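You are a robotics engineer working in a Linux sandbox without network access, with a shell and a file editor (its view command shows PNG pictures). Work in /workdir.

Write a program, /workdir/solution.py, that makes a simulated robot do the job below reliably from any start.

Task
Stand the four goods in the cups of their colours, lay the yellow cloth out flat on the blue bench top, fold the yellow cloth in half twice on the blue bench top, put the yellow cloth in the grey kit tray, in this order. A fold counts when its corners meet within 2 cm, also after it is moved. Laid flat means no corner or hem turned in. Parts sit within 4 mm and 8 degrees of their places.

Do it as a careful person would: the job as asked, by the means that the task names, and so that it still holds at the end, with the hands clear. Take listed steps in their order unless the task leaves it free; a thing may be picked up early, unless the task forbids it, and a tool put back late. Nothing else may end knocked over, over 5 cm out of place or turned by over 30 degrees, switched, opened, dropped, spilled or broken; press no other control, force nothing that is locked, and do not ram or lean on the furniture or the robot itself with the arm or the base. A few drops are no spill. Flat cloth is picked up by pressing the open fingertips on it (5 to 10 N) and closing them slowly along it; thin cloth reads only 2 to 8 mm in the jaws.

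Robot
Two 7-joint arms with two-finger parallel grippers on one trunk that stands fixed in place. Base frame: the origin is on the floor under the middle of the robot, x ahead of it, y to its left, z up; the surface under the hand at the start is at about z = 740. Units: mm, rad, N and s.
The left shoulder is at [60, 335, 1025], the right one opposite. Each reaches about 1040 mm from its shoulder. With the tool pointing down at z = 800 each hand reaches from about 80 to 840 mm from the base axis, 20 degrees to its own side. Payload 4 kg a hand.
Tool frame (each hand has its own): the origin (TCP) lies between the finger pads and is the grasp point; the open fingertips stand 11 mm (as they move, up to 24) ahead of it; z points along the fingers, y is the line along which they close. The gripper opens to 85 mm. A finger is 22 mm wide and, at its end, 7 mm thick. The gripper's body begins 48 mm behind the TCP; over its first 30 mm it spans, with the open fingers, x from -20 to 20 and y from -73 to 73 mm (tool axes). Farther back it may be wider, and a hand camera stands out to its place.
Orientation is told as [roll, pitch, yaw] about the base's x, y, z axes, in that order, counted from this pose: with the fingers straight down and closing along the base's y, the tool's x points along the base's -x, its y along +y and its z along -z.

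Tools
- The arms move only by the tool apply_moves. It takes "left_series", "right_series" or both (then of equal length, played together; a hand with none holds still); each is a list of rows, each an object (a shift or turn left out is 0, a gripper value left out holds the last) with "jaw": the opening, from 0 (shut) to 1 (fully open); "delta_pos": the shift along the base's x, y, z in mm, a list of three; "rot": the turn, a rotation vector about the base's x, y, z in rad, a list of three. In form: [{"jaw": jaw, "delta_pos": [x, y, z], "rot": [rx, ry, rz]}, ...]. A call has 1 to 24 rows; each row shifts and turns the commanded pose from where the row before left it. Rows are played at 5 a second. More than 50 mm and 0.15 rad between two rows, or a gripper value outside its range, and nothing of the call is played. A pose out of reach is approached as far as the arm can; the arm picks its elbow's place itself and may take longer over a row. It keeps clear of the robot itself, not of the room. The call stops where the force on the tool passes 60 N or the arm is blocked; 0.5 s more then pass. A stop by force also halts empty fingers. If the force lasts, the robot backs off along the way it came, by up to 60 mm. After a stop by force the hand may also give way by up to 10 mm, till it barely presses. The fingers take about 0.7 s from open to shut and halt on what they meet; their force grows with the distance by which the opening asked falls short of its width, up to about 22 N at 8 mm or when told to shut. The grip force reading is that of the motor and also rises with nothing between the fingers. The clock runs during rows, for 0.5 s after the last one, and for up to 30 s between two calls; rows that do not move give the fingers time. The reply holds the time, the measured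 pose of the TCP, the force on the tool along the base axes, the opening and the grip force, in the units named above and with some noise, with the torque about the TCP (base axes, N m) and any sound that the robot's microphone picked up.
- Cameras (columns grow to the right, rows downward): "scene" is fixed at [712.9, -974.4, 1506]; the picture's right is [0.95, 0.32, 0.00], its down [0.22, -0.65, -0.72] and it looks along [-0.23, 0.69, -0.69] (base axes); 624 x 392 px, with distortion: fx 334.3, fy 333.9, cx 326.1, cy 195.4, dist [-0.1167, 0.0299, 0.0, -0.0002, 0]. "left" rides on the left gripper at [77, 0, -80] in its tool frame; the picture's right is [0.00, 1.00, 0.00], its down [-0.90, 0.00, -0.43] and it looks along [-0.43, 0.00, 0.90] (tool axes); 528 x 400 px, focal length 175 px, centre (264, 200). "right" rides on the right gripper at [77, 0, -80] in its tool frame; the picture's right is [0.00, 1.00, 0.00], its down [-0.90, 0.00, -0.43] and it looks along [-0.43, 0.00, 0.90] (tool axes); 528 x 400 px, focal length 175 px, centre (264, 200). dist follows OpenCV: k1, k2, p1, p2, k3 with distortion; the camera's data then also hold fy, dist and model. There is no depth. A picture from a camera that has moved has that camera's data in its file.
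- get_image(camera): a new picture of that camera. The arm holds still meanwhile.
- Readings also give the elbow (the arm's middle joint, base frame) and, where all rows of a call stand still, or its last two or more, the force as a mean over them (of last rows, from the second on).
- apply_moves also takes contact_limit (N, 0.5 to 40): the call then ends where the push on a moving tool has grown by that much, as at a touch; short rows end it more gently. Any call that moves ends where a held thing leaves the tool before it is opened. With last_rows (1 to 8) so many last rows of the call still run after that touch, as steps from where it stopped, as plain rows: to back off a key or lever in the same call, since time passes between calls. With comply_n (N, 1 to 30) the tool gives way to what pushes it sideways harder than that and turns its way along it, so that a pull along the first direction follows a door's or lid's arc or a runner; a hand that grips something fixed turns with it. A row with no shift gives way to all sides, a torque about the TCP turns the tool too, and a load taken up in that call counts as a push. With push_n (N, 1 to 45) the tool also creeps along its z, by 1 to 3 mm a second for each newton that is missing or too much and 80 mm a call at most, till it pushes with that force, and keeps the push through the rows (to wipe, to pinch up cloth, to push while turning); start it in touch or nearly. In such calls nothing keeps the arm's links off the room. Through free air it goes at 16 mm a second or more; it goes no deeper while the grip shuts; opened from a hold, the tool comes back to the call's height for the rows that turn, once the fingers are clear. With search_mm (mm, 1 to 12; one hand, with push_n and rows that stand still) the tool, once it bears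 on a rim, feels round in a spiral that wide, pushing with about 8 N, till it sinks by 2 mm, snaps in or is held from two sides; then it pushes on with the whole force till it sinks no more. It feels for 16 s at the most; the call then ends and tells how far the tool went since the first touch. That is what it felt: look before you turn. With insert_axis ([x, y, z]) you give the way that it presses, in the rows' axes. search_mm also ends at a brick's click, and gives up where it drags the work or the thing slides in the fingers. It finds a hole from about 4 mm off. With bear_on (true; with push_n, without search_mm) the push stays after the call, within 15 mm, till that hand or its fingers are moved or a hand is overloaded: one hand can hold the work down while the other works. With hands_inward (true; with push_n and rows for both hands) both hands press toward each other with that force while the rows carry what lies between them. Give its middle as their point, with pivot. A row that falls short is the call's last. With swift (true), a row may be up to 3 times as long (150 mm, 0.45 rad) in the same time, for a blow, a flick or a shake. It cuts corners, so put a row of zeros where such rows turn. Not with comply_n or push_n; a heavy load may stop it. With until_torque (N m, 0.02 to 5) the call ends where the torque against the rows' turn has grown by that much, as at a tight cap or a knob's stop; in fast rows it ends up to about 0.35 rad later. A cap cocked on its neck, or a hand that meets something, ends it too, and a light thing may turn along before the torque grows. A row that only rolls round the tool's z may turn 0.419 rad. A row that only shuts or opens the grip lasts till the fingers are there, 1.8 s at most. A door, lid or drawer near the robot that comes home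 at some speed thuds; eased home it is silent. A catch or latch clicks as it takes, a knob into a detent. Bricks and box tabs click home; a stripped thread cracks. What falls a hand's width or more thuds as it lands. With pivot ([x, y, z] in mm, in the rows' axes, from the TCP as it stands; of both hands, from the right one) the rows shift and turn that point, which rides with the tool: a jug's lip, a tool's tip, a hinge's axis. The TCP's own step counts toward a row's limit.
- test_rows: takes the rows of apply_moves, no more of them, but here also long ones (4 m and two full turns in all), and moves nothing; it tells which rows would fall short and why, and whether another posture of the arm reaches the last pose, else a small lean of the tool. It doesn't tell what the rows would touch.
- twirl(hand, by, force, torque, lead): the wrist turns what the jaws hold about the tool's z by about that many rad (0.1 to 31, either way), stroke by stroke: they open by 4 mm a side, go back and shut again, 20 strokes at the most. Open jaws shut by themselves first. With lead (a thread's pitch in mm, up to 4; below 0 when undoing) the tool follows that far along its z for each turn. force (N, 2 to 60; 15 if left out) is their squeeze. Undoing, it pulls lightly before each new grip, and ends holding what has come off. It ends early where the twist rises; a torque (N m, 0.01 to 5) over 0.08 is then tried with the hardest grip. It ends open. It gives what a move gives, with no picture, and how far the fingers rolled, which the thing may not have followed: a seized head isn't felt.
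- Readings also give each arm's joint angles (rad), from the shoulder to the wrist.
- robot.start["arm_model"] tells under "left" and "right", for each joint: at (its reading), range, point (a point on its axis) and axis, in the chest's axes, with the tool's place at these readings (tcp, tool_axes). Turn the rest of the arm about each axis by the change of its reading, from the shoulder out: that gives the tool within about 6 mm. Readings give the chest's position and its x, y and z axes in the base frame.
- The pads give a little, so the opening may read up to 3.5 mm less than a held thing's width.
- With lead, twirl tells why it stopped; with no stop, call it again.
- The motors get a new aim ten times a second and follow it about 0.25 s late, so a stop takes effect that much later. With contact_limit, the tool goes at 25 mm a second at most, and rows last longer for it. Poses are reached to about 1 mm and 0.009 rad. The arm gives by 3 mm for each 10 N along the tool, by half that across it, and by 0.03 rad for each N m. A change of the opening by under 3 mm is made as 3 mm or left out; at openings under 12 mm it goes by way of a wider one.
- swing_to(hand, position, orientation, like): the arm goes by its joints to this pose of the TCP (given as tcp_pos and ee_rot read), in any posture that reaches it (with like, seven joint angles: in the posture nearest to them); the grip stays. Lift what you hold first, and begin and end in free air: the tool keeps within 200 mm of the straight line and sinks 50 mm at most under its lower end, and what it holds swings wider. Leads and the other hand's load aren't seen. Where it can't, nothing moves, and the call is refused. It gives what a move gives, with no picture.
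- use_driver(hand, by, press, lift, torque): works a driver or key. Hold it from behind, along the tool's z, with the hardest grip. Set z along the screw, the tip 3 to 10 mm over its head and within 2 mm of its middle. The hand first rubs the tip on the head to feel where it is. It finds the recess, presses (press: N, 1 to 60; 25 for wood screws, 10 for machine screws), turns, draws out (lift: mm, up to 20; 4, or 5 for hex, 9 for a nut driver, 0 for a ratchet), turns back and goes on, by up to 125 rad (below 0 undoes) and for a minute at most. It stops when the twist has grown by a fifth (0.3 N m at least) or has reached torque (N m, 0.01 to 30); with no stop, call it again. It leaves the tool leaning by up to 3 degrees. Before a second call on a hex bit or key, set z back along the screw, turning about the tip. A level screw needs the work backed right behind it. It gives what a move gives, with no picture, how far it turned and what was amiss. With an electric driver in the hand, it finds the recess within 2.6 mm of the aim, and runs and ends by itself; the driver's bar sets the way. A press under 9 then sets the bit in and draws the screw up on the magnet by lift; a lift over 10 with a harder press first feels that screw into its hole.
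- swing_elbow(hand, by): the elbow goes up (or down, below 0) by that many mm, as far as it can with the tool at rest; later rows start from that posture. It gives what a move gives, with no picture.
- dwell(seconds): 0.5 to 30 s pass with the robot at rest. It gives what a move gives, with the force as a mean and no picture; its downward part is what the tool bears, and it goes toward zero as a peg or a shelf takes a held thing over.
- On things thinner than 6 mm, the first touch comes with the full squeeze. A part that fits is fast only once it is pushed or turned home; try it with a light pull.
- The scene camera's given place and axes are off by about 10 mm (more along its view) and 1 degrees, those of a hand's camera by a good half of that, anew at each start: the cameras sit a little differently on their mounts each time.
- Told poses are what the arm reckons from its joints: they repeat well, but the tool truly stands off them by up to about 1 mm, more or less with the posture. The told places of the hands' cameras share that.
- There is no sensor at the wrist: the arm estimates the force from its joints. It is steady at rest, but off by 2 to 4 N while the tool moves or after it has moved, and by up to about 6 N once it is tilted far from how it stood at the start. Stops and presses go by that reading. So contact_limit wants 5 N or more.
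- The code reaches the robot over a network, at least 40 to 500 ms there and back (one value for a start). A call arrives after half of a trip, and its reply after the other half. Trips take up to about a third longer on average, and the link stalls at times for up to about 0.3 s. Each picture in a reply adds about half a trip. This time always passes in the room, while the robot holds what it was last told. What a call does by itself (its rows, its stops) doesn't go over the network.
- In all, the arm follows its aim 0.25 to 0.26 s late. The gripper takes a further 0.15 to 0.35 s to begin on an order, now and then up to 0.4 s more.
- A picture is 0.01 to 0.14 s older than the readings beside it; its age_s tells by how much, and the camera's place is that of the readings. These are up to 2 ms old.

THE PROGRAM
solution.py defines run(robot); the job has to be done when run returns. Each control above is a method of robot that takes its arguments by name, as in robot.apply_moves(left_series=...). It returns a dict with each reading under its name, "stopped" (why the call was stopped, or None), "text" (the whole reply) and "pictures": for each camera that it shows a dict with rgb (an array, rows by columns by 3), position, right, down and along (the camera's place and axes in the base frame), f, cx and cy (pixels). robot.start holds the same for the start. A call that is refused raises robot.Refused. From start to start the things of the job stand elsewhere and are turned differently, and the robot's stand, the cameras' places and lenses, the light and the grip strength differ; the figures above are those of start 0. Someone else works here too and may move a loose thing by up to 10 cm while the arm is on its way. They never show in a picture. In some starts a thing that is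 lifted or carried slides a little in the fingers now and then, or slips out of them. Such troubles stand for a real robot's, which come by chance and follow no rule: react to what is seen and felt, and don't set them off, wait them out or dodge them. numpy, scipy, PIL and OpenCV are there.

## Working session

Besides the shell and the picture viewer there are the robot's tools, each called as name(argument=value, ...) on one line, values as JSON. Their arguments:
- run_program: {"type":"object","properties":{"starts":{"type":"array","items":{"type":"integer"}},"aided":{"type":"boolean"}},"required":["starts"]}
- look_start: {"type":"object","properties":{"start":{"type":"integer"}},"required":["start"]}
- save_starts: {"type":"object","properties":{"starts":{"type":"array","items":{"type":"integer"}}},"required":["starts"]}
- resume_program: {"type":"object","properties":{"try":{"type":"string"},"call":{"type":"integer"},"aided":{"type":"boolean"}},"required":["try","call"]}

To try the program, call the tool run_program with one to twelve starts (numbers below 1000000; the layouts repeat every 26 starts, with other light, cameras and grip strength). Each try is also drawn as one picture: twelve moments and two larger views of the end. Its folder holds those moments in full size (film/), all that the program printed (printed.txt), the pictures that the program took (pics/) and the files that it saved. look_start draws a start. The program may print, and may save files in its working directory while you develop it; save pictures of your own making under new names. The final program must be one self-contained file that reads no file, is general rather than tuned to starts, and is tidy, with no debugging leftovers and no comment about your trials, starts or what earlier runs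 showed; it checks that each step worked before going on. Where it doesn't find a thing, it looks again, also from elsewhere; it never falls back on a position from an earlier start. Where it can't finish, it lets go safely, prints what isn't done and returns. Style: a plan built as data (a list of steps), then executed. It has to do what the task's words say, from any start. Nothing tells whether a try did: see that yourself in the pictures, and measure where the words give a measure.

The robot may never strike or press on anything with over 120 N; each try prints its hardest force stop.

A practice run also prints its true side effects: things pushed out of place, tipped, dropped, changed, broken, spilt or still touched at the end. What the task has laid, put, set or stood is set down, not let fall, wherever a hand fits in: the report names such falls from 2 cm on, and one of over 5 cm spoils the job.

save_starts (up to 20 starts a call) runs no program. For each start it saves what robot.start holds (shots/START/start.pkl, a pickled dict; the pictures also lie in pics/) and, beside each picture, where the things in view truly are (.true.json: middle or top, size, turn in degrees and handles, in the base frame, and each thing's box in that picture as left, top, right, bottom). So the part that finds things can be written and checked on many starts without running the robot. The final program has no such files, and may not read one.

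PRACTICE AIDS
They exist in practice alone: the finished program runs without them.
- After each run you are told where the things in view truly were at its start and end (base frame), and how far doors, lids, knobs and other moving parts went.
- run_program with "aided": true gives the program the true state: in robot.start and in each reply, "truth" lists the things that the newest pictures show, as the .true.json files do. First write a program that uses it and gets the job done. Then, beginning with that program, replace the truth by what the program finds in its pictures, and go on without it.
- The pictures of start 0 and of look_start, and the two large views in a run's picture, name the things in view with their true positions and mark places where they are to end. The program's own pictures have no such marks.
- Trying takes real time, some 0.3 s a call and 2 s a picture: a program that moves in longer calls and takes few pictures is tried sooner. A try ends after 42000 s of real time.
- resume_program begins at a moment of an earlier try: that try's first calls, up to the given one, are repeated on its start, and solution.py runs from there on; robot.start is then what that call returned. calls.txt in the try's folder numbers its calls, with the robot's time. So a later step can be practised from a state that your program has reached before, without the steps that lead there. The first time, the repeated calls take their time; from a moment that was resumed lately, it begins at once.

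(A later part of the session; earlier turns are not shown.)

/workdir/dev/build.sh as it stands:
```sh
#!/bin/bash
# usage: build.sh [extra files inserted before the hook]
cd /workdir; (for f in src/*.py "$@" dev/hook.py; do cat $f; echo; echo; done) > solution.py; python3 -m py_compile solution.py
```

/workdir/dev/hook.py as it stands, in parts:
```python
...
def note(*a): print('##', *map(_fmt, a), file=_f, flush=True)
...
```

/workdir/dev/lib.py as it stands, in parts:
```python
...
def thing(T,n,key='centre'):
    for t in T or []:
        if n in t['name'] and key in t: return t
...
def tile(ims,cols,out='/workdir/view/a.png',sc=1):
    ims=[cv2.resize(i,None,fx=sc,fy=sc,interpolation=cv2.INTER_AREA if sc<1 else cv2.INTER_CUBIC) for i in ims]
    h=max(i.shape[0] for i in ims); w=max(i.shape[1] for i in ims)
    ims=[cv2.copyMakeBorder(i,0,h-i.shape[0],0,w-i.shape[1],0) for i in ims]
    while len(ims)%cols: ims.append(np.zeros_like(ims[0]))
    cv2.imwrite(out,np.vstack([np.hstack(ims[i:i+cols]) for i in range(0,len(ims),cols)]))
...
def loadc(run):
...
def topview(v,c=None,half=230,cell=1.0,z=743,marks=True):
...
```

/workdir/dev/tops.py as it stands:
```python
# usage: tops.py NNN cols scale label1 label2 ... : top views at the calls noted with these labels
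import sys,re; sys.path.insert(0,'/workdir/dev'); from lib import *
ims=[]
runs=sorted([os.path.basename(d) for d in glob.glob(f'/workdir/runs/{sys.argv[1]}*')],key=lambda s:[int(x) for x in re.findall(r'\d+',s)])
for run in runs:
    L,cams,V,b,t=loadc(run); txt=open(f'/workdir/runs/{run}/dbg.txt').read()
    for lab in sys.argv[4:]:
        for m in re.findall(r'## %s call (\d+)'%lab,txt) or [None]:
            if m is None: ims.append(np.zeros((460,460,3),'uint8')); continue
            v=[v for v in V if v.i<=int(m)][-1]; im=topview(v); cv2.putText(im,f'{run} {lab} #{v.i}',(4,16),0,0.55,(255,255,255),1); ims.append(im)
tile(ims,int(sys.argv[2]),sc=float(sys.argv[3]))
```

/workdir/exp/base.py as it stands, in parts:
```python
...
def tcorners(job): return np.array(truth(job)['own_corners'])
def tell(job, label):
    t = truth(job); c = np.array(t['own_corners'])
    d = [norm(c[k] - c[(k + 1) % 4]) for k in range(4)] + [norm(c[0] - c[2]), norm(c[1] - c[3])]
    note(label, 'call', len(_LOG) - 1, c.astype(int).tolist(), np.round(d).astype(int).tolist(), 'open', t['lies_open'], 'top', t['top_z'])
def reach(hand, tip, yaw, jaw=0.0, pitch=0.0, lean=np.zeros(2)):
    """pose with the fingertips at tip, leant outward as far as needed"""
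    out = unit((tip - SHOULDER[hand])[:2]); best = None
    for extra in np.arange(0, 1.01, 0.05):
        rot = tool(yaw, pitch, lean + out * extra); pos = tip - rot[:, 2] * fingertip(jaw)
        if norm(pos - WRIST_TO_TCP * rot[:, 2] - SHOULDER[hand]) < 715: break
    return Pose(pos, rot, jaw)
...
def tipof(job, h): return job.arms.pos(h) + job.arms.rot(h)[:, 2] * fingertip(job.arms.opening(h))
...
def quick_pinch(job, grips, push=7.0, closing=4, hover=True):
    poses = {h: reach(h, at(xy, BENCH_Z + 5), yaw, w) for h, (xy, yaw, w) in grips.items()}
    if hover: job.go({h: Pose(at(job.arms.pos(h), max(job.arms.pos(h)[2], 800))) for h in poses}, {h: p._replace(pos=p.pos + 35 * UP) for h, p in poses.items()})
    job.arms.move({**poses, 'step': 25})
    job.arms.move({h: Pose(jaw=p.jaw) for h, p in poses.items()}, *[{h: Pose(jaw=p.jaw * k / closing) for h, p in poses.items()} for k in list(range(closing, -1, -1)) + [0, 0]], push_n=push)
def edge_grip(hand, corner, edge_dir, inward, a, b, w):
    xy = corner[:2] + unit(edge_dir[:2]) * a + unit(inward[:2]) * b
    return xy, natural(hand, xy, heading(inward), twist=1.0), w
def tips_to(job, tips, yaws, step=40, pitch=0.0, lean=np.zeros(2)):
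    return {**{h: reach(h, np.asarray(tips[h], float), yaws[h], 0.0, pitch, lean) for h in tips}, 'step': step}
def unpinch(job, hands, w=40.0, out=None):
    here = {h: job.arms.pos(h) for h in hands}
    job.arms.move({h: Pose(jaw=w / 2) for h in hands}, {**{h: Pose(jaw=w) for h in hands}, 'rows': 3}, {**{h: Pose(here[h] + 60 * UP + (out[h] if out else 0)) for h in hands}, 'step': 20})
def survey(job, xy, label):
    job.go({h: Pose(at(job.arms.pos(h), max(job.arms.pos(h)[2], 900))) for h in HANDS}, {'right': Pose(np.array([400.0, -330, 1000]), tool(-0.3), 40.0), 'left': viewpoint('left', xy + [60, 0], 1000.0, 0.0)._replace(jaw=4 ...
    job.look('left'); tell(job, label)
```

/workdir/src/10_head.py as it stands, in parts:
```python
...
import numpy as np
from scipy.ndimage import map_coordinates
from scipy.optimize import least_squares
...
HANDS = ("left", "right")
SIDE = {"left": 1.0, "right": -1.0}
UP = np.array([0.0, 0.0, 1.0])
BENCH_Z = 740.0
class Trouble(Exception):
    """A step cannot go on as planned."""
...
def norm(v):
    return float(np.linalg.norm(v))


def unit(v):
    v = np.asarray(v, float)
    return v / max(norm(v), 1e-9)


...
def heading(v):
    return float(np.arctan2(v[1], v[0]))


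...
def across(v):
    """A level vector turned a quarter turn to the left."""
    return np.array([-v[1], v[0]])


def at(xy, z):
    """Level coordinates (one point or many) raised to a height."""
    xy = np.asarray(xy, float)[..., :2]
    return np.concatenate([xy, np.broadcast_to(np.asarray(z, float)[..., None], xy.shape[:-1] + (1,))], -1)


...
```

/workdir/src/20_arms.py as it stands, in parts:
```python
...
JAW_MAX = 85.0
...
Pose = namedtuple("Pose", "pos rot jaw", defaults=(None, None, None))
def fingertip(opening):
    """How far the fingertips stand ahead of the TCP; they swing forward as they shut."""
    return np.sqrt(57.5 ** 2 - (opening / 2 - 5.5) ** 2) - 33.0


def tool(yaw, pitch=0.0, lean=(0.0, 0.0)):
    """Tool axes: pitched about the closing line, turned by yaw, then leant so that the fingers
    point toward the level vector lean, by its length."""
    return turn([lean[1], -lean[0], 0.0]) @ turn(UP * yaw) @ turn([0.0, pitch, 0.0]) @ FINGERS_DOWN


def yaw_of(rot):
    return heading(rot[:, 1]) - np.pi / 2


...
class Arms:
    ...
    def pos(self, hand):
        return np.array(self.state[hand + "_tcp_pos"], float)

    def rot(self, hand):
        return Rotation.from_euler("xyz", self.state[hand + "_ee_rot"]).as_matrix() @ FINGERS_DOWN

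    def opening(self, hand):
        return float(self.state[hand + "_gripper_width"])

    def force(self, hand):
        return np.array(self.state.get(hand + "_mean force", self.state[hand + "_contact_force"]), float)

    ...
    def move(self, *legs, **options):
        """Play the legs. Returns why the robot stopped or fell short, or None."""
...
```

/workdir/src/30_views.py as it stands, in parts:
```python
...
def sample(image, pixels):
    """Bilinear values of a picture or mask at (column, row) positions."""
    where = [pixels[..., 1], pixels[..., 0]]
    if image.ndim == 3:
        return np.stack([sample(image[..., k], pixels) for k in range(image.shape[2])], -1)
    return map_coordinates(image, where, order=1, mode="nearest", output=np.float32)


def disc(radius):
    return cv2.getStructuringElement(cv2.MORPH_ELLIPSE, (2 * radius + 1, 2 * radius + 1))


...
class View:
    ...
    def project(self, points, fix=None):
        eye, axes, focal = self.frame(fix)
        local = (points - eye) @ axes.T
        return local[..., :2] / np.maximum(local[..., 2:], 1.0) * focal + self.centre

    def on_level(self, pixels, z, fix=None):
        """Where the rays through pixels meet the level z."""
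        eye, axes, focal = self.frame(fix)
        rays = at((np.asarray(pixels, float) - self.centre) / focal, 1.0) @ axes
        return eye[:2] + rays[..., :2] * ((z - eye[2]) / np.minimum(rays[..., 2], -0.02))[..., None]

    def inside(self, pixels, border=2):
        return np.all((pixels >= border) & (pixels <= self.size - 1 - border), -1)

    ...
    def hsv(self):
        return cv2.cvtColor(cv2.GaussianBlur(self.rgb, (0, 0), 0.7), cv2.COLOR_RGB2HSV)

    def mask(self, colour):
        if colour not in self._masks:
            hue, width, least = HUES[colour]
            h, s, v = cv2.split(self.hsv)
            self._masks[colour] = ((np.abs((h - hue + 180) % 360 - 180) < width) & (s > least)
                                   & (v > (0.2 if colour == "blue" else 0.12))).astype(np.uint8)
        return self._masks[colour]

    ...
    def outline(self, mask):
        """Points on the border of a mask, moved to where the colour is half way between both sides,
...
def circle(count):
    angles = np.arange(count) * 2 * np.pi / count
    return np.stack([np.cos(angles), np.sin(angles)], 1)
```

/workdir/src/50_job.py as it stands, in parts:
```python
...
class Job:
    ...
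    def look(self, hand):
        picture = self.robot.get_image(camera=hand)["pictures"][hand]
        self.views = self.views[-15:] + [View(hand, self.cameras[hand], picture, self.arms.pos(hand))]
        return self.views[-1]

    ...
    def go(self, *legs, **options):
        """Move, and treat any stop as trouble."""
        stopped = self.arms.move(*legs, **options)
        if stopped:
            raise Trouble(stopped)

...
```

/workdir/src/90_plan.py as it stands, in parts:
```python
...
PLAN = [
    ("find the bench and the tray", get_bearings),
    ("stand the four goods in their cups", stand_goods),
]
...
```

```bash
cd /workdir; cat >> exp/base.py <<'E'
def pair_pinch(job, grips, push=7.0, slack=1.0):
    poses = {h: reach(h, at(xy, BENCH_Z + 5), yaw, w) for h, (xy, yaw, w) in grips.items()}
    job.go({h: Pose(at(job.arms.pos(h), max(job.arms.pos(h)[2], 800))) for h in poses}, {h: p._replace(pos=p.pos + 35 * UP) for h, p in poses.items()}, {**poses, 'step': 20})
    e = unit(poses['left'].pos - poses['right'].pos); e[2] = 0
    shift = {h: -SIDE[h] * e * slack * p.jaw / 2 for h, p in poses.items()}
    legs = [{h: Pose(job.arms.pos(h) + shift[h] * min(1, max(0, 5 - k) / 3), None, p.jaw * min(k, 4) / 4) for h, p in poses.items()} for k in (5, 4, 3, 2, 1, 0, 0, 0)]
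    job.arms.move(*legs, push_n=push)
    note('pinched', [job.arms.opening(h) for h in poses], [job.arms.force(h) for h in poses])
def held(job, label, *legs):
    stop = job.arms.move(*legs)
    if stop: raise Trouble(label + ' ' + stop)
E
cat > exp/m3.py <<'E'
import os
def experiment(job):
    var = os.urandom(1)[0] % 2; note('variant', var, _tm.time())
    job.look('left'); w = (40, 52)[var]
    c = tcorners(job); e = unit((c[3] - c[2])[:2]); n = -across(e)
    pair_pinch(job, {'left': edge_grip('left', c[3], -e, n, w / 2 + 5, 12, w), 'right': edge_grip('right', c[2], e, n, w / 2 + 5, 12, w)})
    a, b = tipof(job, 'left'), tipof(job, 'right'); span = norm(a - b); note('span', span)
    yaws = {h: 0.0 for h in HANDS}; yc = 70
    def both(x, z, span, step=40, pitch=0.0): return tips_to(job, {h: [x, yc + SIDE[h] * span / 2, BENCH_Z + z] for h in HANDS}, yaws, step, pitch)
    held(job, 'lift', both(470, 150, span - 15), both(640, 345, span - 15), {'rows': 3}); job.look('left'); tell(job, 'hanging')
    for s in np.arange(-12, 40, 6):
        held(job, 'stretch', both(640, 345, span + s), {}, {}, {})
        note('stretch', s, norm(tipof(job, 'left') - tipof(job, 'right')), job.arms.force('left'), job.arms.force('right'), norm(tcorners(job)[2] - tcorners(job)[3]), job.arms.opening('left'), job.arms.opening('right'))
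        if job.arms.force('right')[1] - job.arms.force('left')[1] > 5: break
    span += s - 10
    held(job, 'lay', both(720, 325, span, 30), both(700, 290, span, 30), both(420, 25, span, 30), both(350, 3, span, 20), {})
    tell(job, 'laid')
    here = {h: job.arms.pos(h) for h in HANDS}
    job.arms.move(*[{h: Pose(here[h] + [0, SIDE[h] * w / 2 * k / 3, 0], None, w * min(k + 1, 3) / 3) for h in HANDS} for k in (0, 1, 2, 3, 3)], {**{h: Pose(here[h] + [0, SIDE[h] * w / 2, 60]) for h in HANDS}, 'step': 20})
    survey(job, np.array([510, yc]), 'flat')
    # gravity fold
    c = tcorners(job); ml, mr = (c[3] + c[0]) / 2, (c[2] + c[1]) / 2; e = unit((ml - mr)[:2])
    quick_pinch(job, {'left': edge_grip('left', ml, e, -e, 0, 12, w), 'right': edge_grip('right', mr, e, e, 0, 12, w)})
    a, b = tipof(job, 'left'), tipof(job, 'right'); span = norm(a - b) - 2; note('span', span, [job.arms.opening(h) for h in HANDS])
    yaws = {h: yaw_of(job.arms.rot(h)) for h in HANDS}; x = (a + b)[0] / 2; yc = (a + b)[1] / 2
    held(job, 'hang1', both(x, 160, span, 25), {}); job.look('left'); tell(job, 'hang1')
    held(job, 'lay1', both(x + 25, 130, span, 25), both(x + 150, 20, span, 25), both(x + 170, 6, span, 20), {})
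    unpinch(job, HANDS, 24)
    survey(job, np.array([x + 90, yc]), 'fold1')
PLAN[:] = [('exp', experiment)]
E
sed -i "s/viewpoint('left', xy + \[60, 0\], 1000.0, 0.0)._replace(jaw=40.0)/viewpoint('left', xy + [90, 0], 1030.0, 0.0)/" exp/base.py
dev/build.sh exp/base.py exp/state.py exp/m3.py
```

```text
(no output)
```

resume_program(try="010_start15", call=134, aided=true)

```text
start 15: the program ran to its end; ended at 296 s after 27 calls; force stops 0; side effects: none; picture: runs/014_start15/film.png
truly, at the start (base frame, mm): teal spray bottle middle [746.0, -191.0, 794.0], turned 146.0 degrees; orange keyboard brush middle [544.0, -49.0, 779.0], turned 50.0 degrees; red air blower middle [670.0, -112.0, 796.0], turned 5.0 degrees; purple swab tube middle [431.0, -112.0, 786.0], turned -174.0 degrees; yellow cloth middle [556.0, 253.0, 764.0], its own corners [[506.0, 234.0, 742.0], [565.0, 178.0, 741.0], [491.0, 220.0, 760.0], [631.0, 355.0, 741.0]], 20% lying open; blue bench top top [605.0, -5.0, 740.0], turned -90.0 degrees; grey kit tray top [479.0, -295.0, 744.0], turned -90.0 degrees; grey kit tray middle [515.0, -295.0, 755.0], turned -90.0 degrees
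truly, at the end (base frame, mm): teal spray bottle middle [621.0, -218.0, 798.0], turned -3.0 degrees; orange keyboard brush middle [621.0, -266.0, 783.0], turned 28.0 degrees; red air blower middle [621.0, -320.0, 800.0], turned 174.0 degrees; purple swab tube middle [622.0, -376.0, 790.0], turned 150.0 degrees; yellow cloth middle [606.0, 82.0, 747.0], its own corners [[552.0, 243.0, 743.0], [588.0, -46.0, 741.0], [535.0, -51.0, 741.0], [536.0, 226.0, 741.0]], 47% lying open; blue bench top top [605.0, -5.0, 740.0], turned -90.0 degrees; grey kit tray top [479.0, -295.0, 744.0], turned -90.0 degrees; grey kit tray middle [515.0, -295.0, 755.0], turned -90.0 degrees
```

resume_program(try="010_start15", call=134, aided=true)

```text
start 15: the program ran to its end; ended at 295 s after 27 calls; force stops 0; side effects: none; picture: runs/015_start15/film.png
truly, at the start (base frame, mm): teal spray bottle middle [746.0, -191.0, 794.0], turned 146.0 degrees; orange keyboard brush middle [544.0, -49.0, 779.0], turned 50.0 degrees; red air blower middle [670.0, -112.0, 796.0], turned 5.0 degrees; purple swab tube middle [431.0, -112.0, 786.0], turned -174.0 degrees; yellow cloth middle [556.0, 253.0, 764.0], its own corners [[506.0, 234.0, 742.0], [565.0, 178.0, 741.0], [491.0, 220.0, 760.0], [631.0, 355.0, 741.0]], 20% lying open; blue bench top top [605.0, -5.0, 740.0], turned -90.0 degrees; grey kit tray top [479.0, -295.0, 744.0], turned -90.0 degrees; grey kit tray middle [515.0, -295.0, 755.0], turned -90.0 degrees
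truly, at the end (base frame, mm): teal spray bottle middle [621.0, -218.0, 798.0], turned -3.0 degrees; orange keyboard brush middle [621.0, -266.0, 783.0], turned 28.0 degrees; red air blower middle [621.0, -320.0, 800.0], turned 174.0 degrees; purple swab tube middle [622.0, -376.0, 790.0], turned 150.0 degrees; yellow cloth middle [610.0, 84.0, 745.0], its own corners [[608.0, 226.0, 741.0], [537.0, -63.0, 741.0], [536.0, -76.0, 742.0], [547.0, 222.0, 741.0]], 49% lying open; blue bench top top [605.0, -5.0, 740.0], turned -90.0 degrees; grey kit tray top [479.0, -295.0, 744.0], turned -90.0 degrees; grey kit tray middle [515.0, -295.0, 755.0], turned -90.0 degrees
```

```bash
cd /workdir; for r in $(ls -t runs | head -2); do echo $r; grep -E "^##|wall|Err|stopped" runs/$r/dbg.txt | cut -c1-200; done; python3 dev/tops.py '01[45]' 4 1 flat fold1
```

```text
015_start15
## state of 010_start15 [0]
## variant 1 1798816525.04
## pinched [9.4, 3.1] [array([0.97, 0.71, 7.05]), array([ 1.71, -0.55,  7.08])]
## span 197.87
## hanging call 5 [[649, 225, 819], [663, -75, 821], [632, -25, 1066], [622, 158, 1069]] [300, 252, 183, 260, 352, 343] open 0.20 top 1096.00
## stretch -12 186.10 [1.75 0.82 0.31] [ 0.85 -1.95 -0.93] 183.22 9.00 2.70
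## stretch -6 191.90 [1.4  0.38 0.47] [ 0.42 -1.06 -1.48] 190.27 9.00 2.70
## stretch 0 197.81 [1.02 0.47 0.56] [ 0.61 -0.79 -1.52] 196.25 9.00 2.70
## stretch 6 203.46 [ 1.19  0.48 -0.35] [-0.37 -1.77 -0.96] 201.25 9.00 2.70
## stretch 12 210.12 [ 2.08  1.23 -1.16] [ 1.04 -1.9  -1.69] 208.20 9.00 2.70
## stretch 18 215.39 [ 1.24  1.85 -0.23] [ 1.17 -1.83 -2.77] 213.19 9.00 2.70
## stretch 24 220.88 [ 0.87 -0.86 -0.25] [ 0.9  -0.36 -1.04] 220.28 9.00 3.10
## stretch 30 230.00 [ 1.37  0.15 -0.75] [ 1.31 -1.51 -2.35] 227.22 9.00 2.70
## stretch 36 231.62 [ 1.44 -0.55  0.67] [ 0.53  0.25 -1.21] 230.18 9.00 2.70
## laid call 15 [[641, 245, 743], [654, -67, 741], [341, -56, 741], [348, 182, 741]] [312, 313, 238, 300, 425, 395] open 0.91 top 763.00
## flat call 18 [[641, 245, 744], [654, -67, 741], [344, -74, 741], [347, 200, 741]] [312, 310, 274, 297, 436, 407] open 0.95 top 763.00
## span 264.99 [3.5, 2.7]
## hang1 call 23 [[540, 243, 783], [502, -66, 761], [498, -73, 762], [507, 214, 765]] [312, 8, 287, 47, 319, 280] open 0.13 top 915.00
## fold1 call 27 [[608, 226, 741], [537, -63, 741], [536, -76, 742], [547, 222, 741]] [298, 13, 298, 61, 310, 285] open 0.49 top 759.00
## Done: exp.
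wall 234 cpu 1
014_start15
## state of 010_start15 [0]
## variant 1 1798816247.79
## pinched [9.8, 3.9] [array([1.5 , 2.6 , 6.91]), array([1.9 , 0.07, 7.15])]
## span 197.55
## hanging call 5 [[640, 236, 832], [664, -62, 817], [631, -23, 1067], [623, 160, 1068]] [299, 255, 183, 249, 350, 338] open 0.20 top 1095.00
## stretch -12 185.29 [ 1.15  1.25 -0.53] [ 1.23 -2.27 -2.45] 183.14 9.80 3.10
## stretch -6 191.82 [0.88 0.66 0.09] [ 1.01 -2.42 -1.61] 190.17 9.80 3.10
## stretch 0 197.19 [0.48 0.42 0.7 ] [ 0.9  -0.55 -1.01] 196.13 9.80 3.10
## stretch 6 202.96 [1.78 1.64 0.27] [ 1.31 -1.14 -2.17] 202.12 9.80 3.10
## stretch 12 210.18 [ 1.95  1.62 -0.27] [ 1.08 -1.48 -2.16] 210.12 9.80 3.10
## stretch 18 215.16 [-0.03  1.38 -0.62] [ 0.14 -0.93 -2.29] 215.15 9.80 3.10
## stretch 24 221.48 [ 0.09  1.02 -0.42] [ 1.22 -0.8  -1.6 ] 223.11 9.80 3.10
## stretch 30 227.28 [ 0.93  0.33 -0.58] [ 1.71 -1.47 -1.45] 222.07 9.80 3.10
## stretch 36 233.00 [ 0.2  -1.71  0.29] [ 0.67  0.48 -1.78] 226.06 9.80 2.30
## laid call 15 [[641, 244, 743], [651, -69, 741], [352, -36, 741], [348, 183, 741]] [313, 301, 219, 299, 402, 394] open 0.90 top 762.00
## flat call 18 [[641, 244, 744], [651, -69, 741], [350, -35, 741], [347, 196, 741]] [313, 303, 231, 298, 403, 403] open 0.93 top 765.00
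## span 244.16 [3.1, 3.9]
## hang1 call 23 [[504, 246, 780], [551, -49, 776], [507, -62, 755], [494, 221, 760]] [299, 50, 283, 34, 309, 276] open 0.14 top 910.00
## fold1 call 27 [[552, 243, 743], [588, -46, 741], [535, -51, 741], [536, 226, 741]] [291, 53, 277, 23, 294, 277] open 0.47 top 772.00
## Done: exp.
wall 244 cpu 1
```

View /workdir/view/a.png

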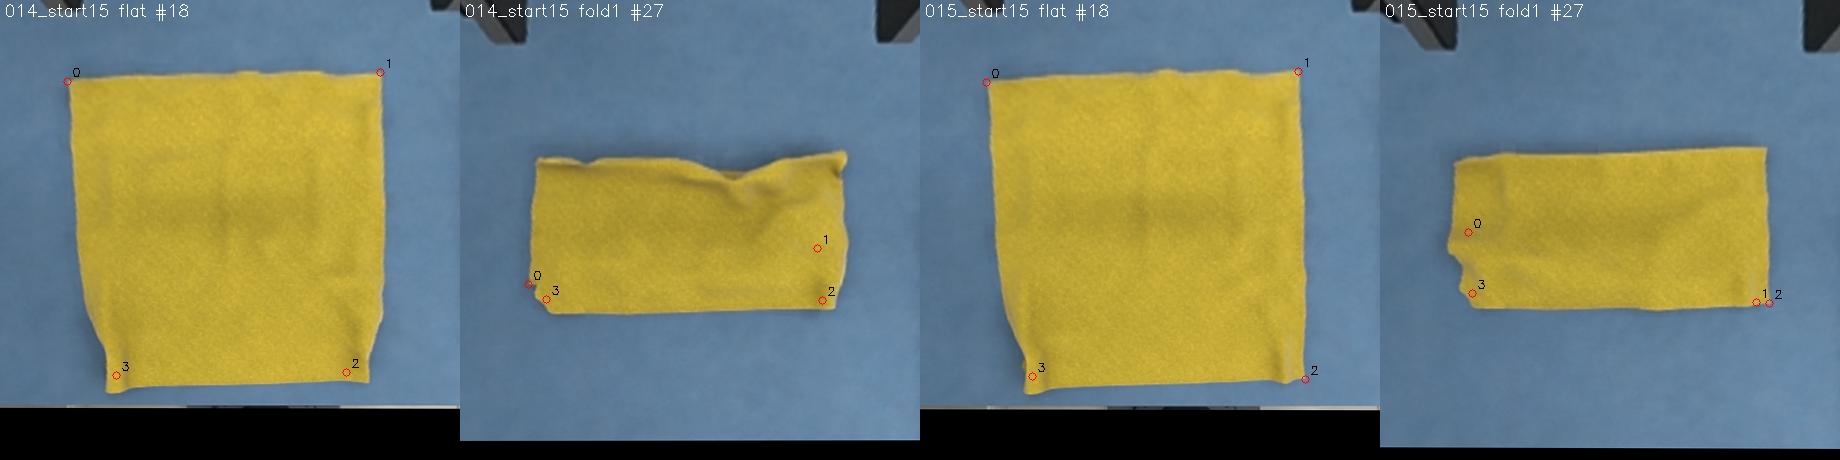

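```bash
cd /workdir
cat > exp/m4.py <<'E'
def experiment(job):
    job.look('left')
    def watch(xy):
        return Pose(at(xy + [-75, 0], BENCH_Z + 62), tool(0.0, -0.55), JAW_MAX)
    for name, a, b, w, yawoff, sweep in (('mid', 150, 11, 44, 0, 0), ('corner', 20, 11, 44, 0, 0), ('scoop', 100, 14, 44, 1, 0), ('sweep', 60, 22, 50, 1, 1)):
        c = tcorners(job); e = unit((c[3] - c[2])[:2]); n = -across(e)
        xy = c[3][:2] - e * a + n * b
        yaw = heading(n) + (np.pi if not yawoff else np.pi / 2)
        job.go({'left': Pose(at(job.arms.pos('left'), 850))}, {'left': Pose(at(xy, 850), tool(yaw), w)})
        job.go({'right': Pose(at(watch(xy - [25 * yawoff, 0]).pos, 880), watch(xy).rot, JAW_MAX)}, {'right': watch(xy - [25 * yawoff, 0]), 'left': Pose(at(xy, BENCH_Z + 5 + fingertip(w)))})
        job.arms.move({'left': Pose(), 'rows': 2}, push_n=7.0); job.look('right')
        for k in (0.5, 0):
            job.arms.move(*[{'left': Pose(job.arms.pos('left') + at(n, 0) * sweep * w / 4 * min(j + 1, 2) / 2, None, w * (k + 0.25 * (j == 0)))} for j in range(4)], push_n=7.0); job.look('right')
        down = job.arms.pos('left')
        job.arms.move({'left': Pose(down + 30 * UP), 'step': 15}, {}); job.look('right'); note(name, job.arms.opening('left'))
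        job.arms.move({'left': Pose(down), 'step': 15}, {'left': Pose(jaw=w / 2)}, {'left': Pose(jaw=w), 'rows': 3}, {'left': Pose(down + 30 * UP), 'step': 15}, {}); job.look('right')
        job.go({'right': Pose(job.arms.pos('right') + [-20, -80, 60])})
PLAN[:] = [('exp', experiment)]
E
dev/build.sh exp/base.py exp/state.py exp/m4.py
```

```text
(no output)
```

resume_program(try="010_start15", call=134, aided=true)

```text
start 15: the program ran to its end; ended at 300 s after 54 calls; force stops 0; side effects: none; picture: runs/016_start15/film.png
truly, at the start (base frame, mm): teal spray bottle middle [746.0, -191.0, 794.0], turned 146.0 degrees; orange keyboard brush middle [544.0, -49.0, 779.0], turned 50.0 degrees; red air blower middle [670.0, -112.0, 796.0], turned 5.0 degrees; purple swab tube middle [431.0, -112.0, 786.0], turned -174.0 degrees; yellow cloth middle [556.0, 253.0, 764.0], its own corners [[506.0, 234.0, 742.0], [565.0, 178.0, 741.0], [491.0, 220.0, 760.0], [631.0, 355.0, 741.0]], 20% lying open; blue bench top top [605.0, -5.0, 740.0], turned -90.0 degrees; grey kit tray top [479.0, -295.0, 744.0], turned -90.0 degrees; grey kit tray middle [515.0, -295.0, 755.0], turned -90.0 degrees
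truly, at the end (base frame, mm): teal spray bottle middle [621.0, -218.0, 798.0], turned -3.0 degrees; orange keyboard brush middle [621.0, -266.0, 783.0], turned 28.0 degrees; red air blower middle [621.0, -320.0, 800.0], turned 174.0 degrees; purple swab tube middle [622.0, -376.0, 790.0], turned 150.0 degrees; yellow cloth middle [527.0, 66.0, 744.0], its own corners [[591.0, 230.0, 762.0], [638.0, -63.0, 756.0], [398.0, -104.0, 741.0], [386.0, 169.0, 741.0]], 77% lying open; blue bench top top [605.0, -5.0, 740.0], turned -90.0 degrees; grey kit tray top [479.0, -295.0, 744.0], turned -90.0 degrees; grey kit tray middle [515.0, -295.0, 755.0], turned -90.0 degrees
```

```bash
cd /workdir; r=$(ls -t runs | head -1); echo $r; grep -E "^##|wall|Err|stopped|reach" runs/$r/dbg.txt | cut -c1-200; python3 - <<E
import sys; sys.path.insert(0,'/workdir/dev'); from lib import *
L,cams,V,b,t=loadc('$r')
ims=[]
for v in V:
    if v.hand=='right':
        p=np.array(v.state['left_tcp_pos']); p[2]=755; c=v.project(p).astype(int); im=bgr(v)
        ims.append(im[max(c[1]-50,0):c[1]+40,max(c[0]-60,0):c[0]+60])
tile(ims,5,sc=3)
E
```

```text
016_start15
## state of 010_start15 [0]
## mid 2.00
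## corner 2.30
## scoop 9.40
## sweep 2.70
## Done: exp.
wall 172 cpu 1
```

View /workdir/view/a.png

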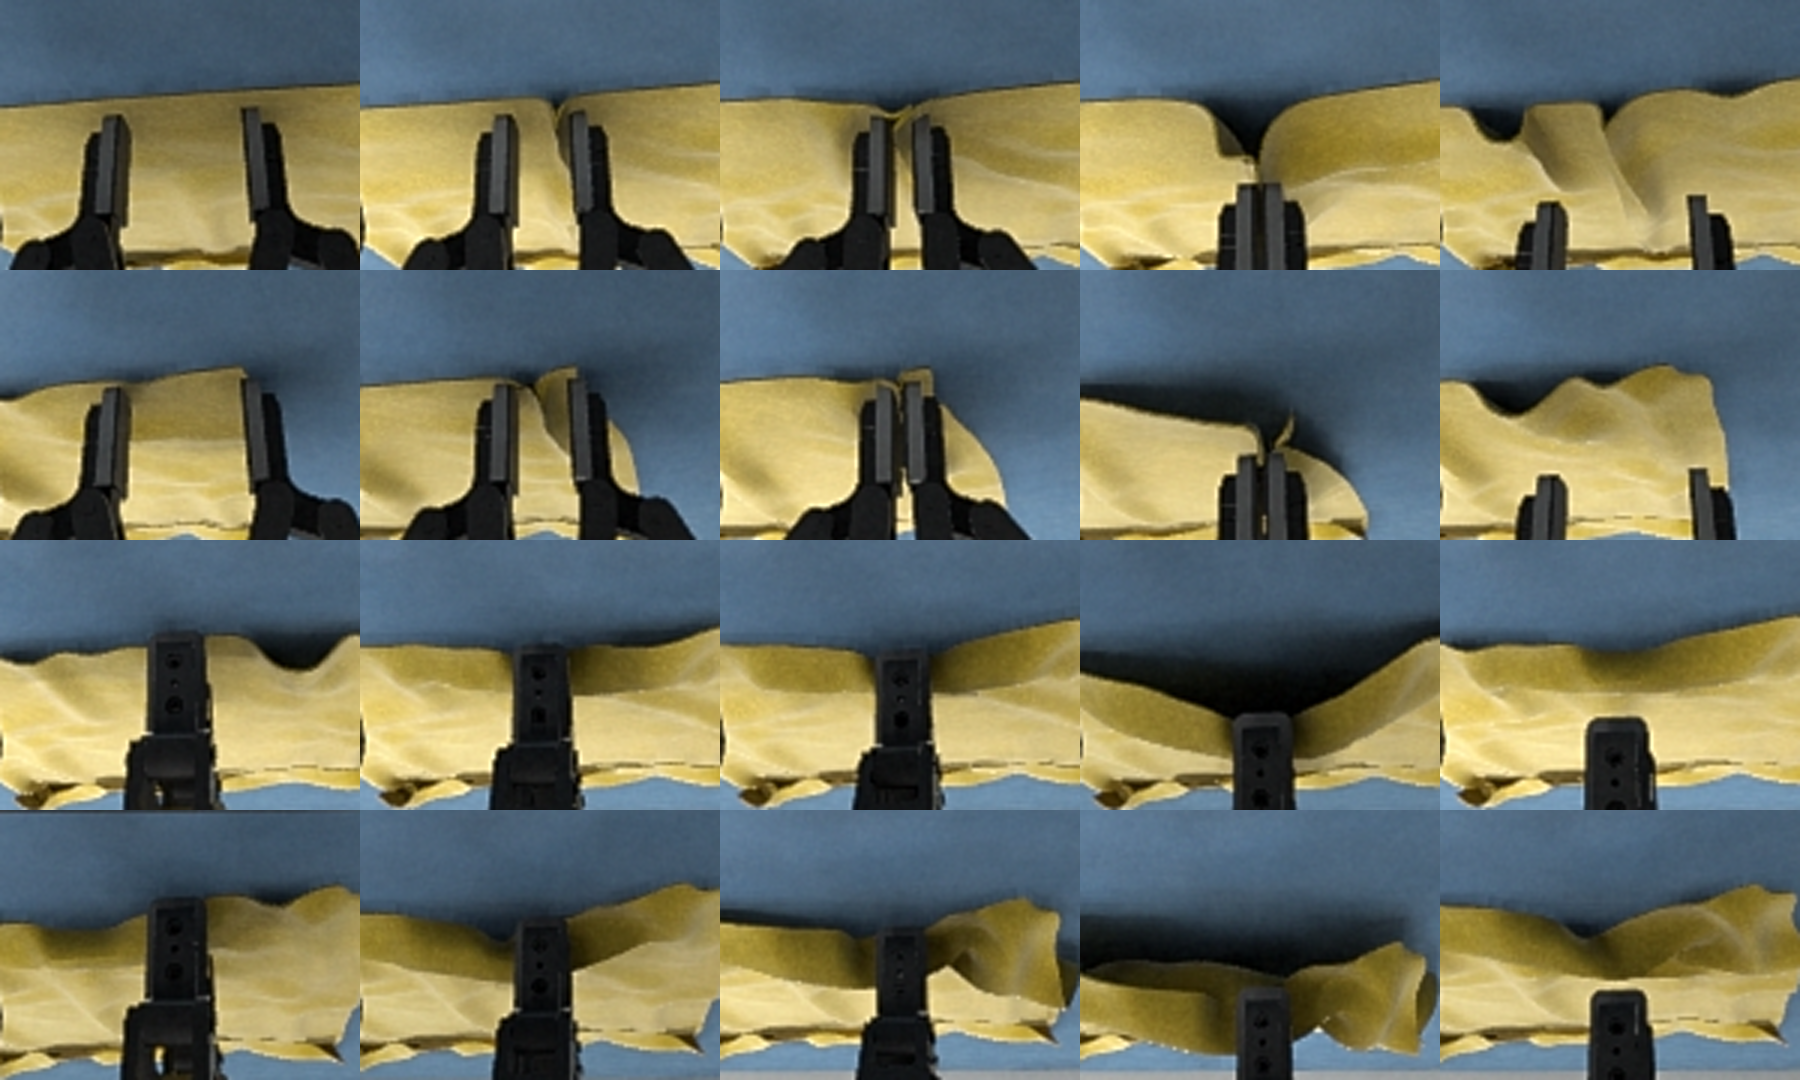

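```bash
cd /workdir; cat > src/70_cloth_seen.py <<'E'
# ---------------------------------------------------------------- the cloth's outline

CLOTH = 312.0    # side of the square cloth
SPACING = 2.0    # between the points of an outline


def cross(a, b):
    return a[..., 0] * b[..., 1] - a[..., 1] * b[..., 0]


class Outline:
    """The cloth's silhouette on a level surface, as evenly spaced points that run anticlockwise."""

    def __init__(self, points):
        points = gaussian_filter1d(points, 0.8, axis=0, mode="wrap")
        area = cross(points, np.roll(points, -1, 0)).sum() / 2
        loop = np.r_[points, points[:1]][::int(np.sign(area))]
        run = np.r_[0, np.cumsum(np.linalg.norm(np.diff(loop, axis=0), axis=1))]
        self.points = np.stack([np.interp(np.arange(0, run[-1], SPACING), run, loop[:, k]) for k in (0, 1)], 1)
        self.area = abs(float(area))
        moments = cv2.moments(self.points.astype(np.float32))
        self.middle = np.array([moments["m10"], moments["m01"]]) / moments["m00"]

    @property
    def spread(self):
        """The share of the cloth's full area that it covers."""
        return self.area / CLOTH ** 2

    def angles(self, arm):
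        """The inner angle at every point, between the points that far before and after it."""
        steps = int(arm / SPACING)
        before, after = (np.roll(self.points, shift, 0) - self.points for shift in (steps, -steps))
        return np.arctan2(cross(after, before), (after * before).sum(1)) % (2 * np.pi)

    @cached_property
    def corners(self):
        """Indices of the points where the outline bends sharply outward."""
        angles = (self.angles(10.0) + self.angles(24.0)) / 2
        return np.flatnonzero((angles == minimum_filter1d(angles, 17, mode="wrap")) & (angles < 2.35))

    def between(self, first, last):
        """The points from one index on to another."""
        return self.points[(first + np.arange((last - first) % len(self.points) + 1)) % len(self.points)]

    def depth(self, xy):
        """How far a point lies inside the outline."""
        return cv2.pointPolygonTest(self.points.astype(np.float32), tuple(map(float, xy)), True)

    @cached_property
    def frame(self):
        """The four corners, anticlockwise, of the quadrilateral whose sides fit the outline best."""
        corners = cv2.boxPoints(cv2.minAreaRect(self.points.astype(np.float32))).astype(float)
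        corners = corners[::int(np.sign(cross(corners[1] - corners[0], corners[2] - corners[1])))]
        for _ in range(3):
            sides = np.roll(corners, -1, 0) - corners
            offsets = self.points[:, None] - corners
            nearest = np.abs(cross(sides, offsets) / np.linalg.norm(sides, axis=1)).argmin(1)
            shares = (offsets * sides).sum(2) / (sides ** 2).sum(1)
            lines = []
            for k in range(4):
                points = self.points[(nearest == k) & (np.abs(shares[:, k] - 0.5) < 0.42)]
                points = points if len(points) > 5 else corners[[k, (k + 1) % 4]]
                lines.append(cv2.fitLine(points.astype(np.float32), cv2.DIST_L1, 0, 0.01, 0.01).reshape(2, 2))
            if any(abs(cross(lines[k - 1][0], lines[k][0])) < 0.5 for k in range(4)):
                break
            corners = np.array([p + u * cross(q - p, v) / cross(u, v)
                                for (u, p), (v, q) in zip(lines[-1:] + lines, lines)], float)
        return corners

    @property
    def sides(self):
        return np.linalg.norm(np.roll(self.frame, -1, 0) - self.frame, axis=1)

    @property
    def corner_gaps(self):
        """How far the outline stays from each corner of its frame."""
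        return np.linalg.norm(self.points[:, None] - self.frame, axis=2).min(0)

    @property
    def raggedness(self):
        """The greatest distance from the outline to its frame."""
        frame = self.frame.astype(np.float32)
        return max(abs(cv2.pointPolygonTest(frame, tuple(point), True)) for point in self.points)


def trace_cloth(view, level=BENCH_Z + 2):
    """The outline of the largest yellow patch in a picture (or None), and whether all of it shows."""
    count, labels, stats, _ = cv2.connectedComponentsWithStats(cv2.morphologyEx(view.mask("yellow"), cv2.MORPH_CLOSE, disc(1)))
    if count < 2 or stats[1:, cv2.CC_STAT_AREA].max() < 300:
        return None, False
    patch = (labels == 1 + stats[1:, cv2.CC_STAT_AREA].argmax()).astype(np.uint8)
    pixels, normals = view.outline(patch)
    if len(pixels) < 30:
        return None, False
    beyond = pixels + 4 * normals
    fingers = (sample(view.hsv[..., 1], beyond) < 0.2) & (beyond[:, 1] > 0.55 * view.size[1])
    whole = view.inside(cv2.findNonZero(patch)[:, 0], 5).all() and fingers.sum() < 4
    return Outline(view.on_level(pixels, level)), bool(whole)
E
sed -i 's/from scipy.ndimage import map_coordinates/from scipy.ndimage import gaussian_filter1d, map_coordinates, minimum_filter1d/' src/10_head.py
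cat >> dev/lib.py <<'E'
def draw_outline(im,o,c,half=230,frame=True):
    px=lambda q:tuple(int(round(x)) for x in (c+half-q)[::-1])
    for p in o.points[::2]: cv2.circle(im,px(p),0,(0,0,0),-1)
    for k in o.corners: cv2.circle(im,px(o.points[k]),6,(255,255,255),1)
    if frame:
        for k in range(4): cv2.line(im,px(o.frame[k-1]),px(o.frame[k]),(0,255,0),1)
E
cat > dev/t_out.py <<'E'
import sys,re; sys.path.insert(0,'/workdir/dev'); from lib import *
ims=[]
for run,labs in [(f'010_start{s}',['triangle']) for s in (0,1,2,4,7,15)]+[('010_start15',['flat']),('010_start0',['flat']),('014_start15',['flat','fold1']),('015_start15',['flat','fold1'])]:
    L,cams,V,b,t=loadc(run); txt=open(f'/workdir/runs/{run}/dbg.txt').read()
    for lab in labs:
        m=int(re.findall(r'## %s call (\d+)'%lab,txt)[0]); v=[v for v in V if v.i<=m][-1]; T=thing(v.truth,'cloth')
        o,w=trace_cloth(v); im=topview(v); draw_outline(im,o,np.array(T['centre'][:2]),frame=lab!='triangle'); ims.append(im)
        oc=np.array(T['own_corners'])[:,:2]; d=np.linalg.norm(o.points[o.corners][:,None]-oc,axis=2).min(0)
        print(run,lab,w,'L from area %.0f'%np.sqrt(o.area/T['lies_open']),'spread %.2f'%o.spread,'corner err',d.round(1),o.sides.round(),o.corner_gaps.round(1),'%.1f'%o.raggedness)
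tile(ims,6,sc=0.7)
E
python3 dev/t_out.py
```

```text
010_start0 triangle True L from area 318 spread 0.49 corner err [  3.7 218.8  66.4  11.1] [257. 282. 257. 282.] [  8.4  39.1 137.6  15.7] 103.0
010_start1 triangle True L from area 321 spread 0.56 corner err [ 0.9 44.7 62.4  4.2] [276. 318. 276. 318.] [  2.8  19.3 176.4  21.7] 125.0
010_start2 triangle True L from area 312 spread 0.33 corner err [ 53.1  19.9 108.6   3.4] [ 88. 217. 359. 170.] [ 6.6  4.5 40.8  6.5] 31.9
010_start4 triangle True L from area 321 spread 0.33 corner err [ 3.5 15.8 64.8  8.2] [168. 333. 168. 333.] [67.1  5.6 54.7 83.4] 71.0
010_start7 triangle True L from area 319 spread 0.42 corner err [ 4.2 53.8 44.3 12.7] [203. 321. 203. 321.] [ 10.5  34.3 136.7  23.6] 98.6
010_start15 triangle True L from area 315 spread 0.46 corner err [ 3.5  2.9 84.4 67.7] [183. 261. 171. 262.] [14.1  9.7  3.6 10.7] 21.9
010_start15 flat True L from area 317 spread 0.85 corner err [ 7.6 39.8  4.   2. ] [323. 278. 280. 269.] [11.3  8.3  6.6  5.9] 22.7
010_start0 flat True L from area 316 spread 0.45 corner err [ 6.6 31.1  3.7 11.5] [211. 234. 164. 227.] [29.1 19.  10.5  0.6] 45.7
014_start15 flat True L from area 316 spread 0.96 corner err [ 2.4  3.6 22.5 18.2] [290. 309. 319. 313.] [13.4 13.1  6.3  7.4] 16.1
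014_start15 fold1 True L from area 315 spread 0.48 corner err [125.1  61.2  10.8 141. ] [316. 145. 309. 158.] [18.  10.5  2.7  4.5] 11.7
015_start15 flat True L from area 315 spread 0.97 corner err [ 1.9  3.   4.  17.2] [297. 310. 316. 313.] [13.4  3.6  4.8  7.6] 16.2
015_start15 fold1 True L from area 315 spread 0.50 corner err [70.6 11.3  3.4 13.5] [309. 161. 315. 152.] [10.9  6.4  2.7  8.1] 9.3
```

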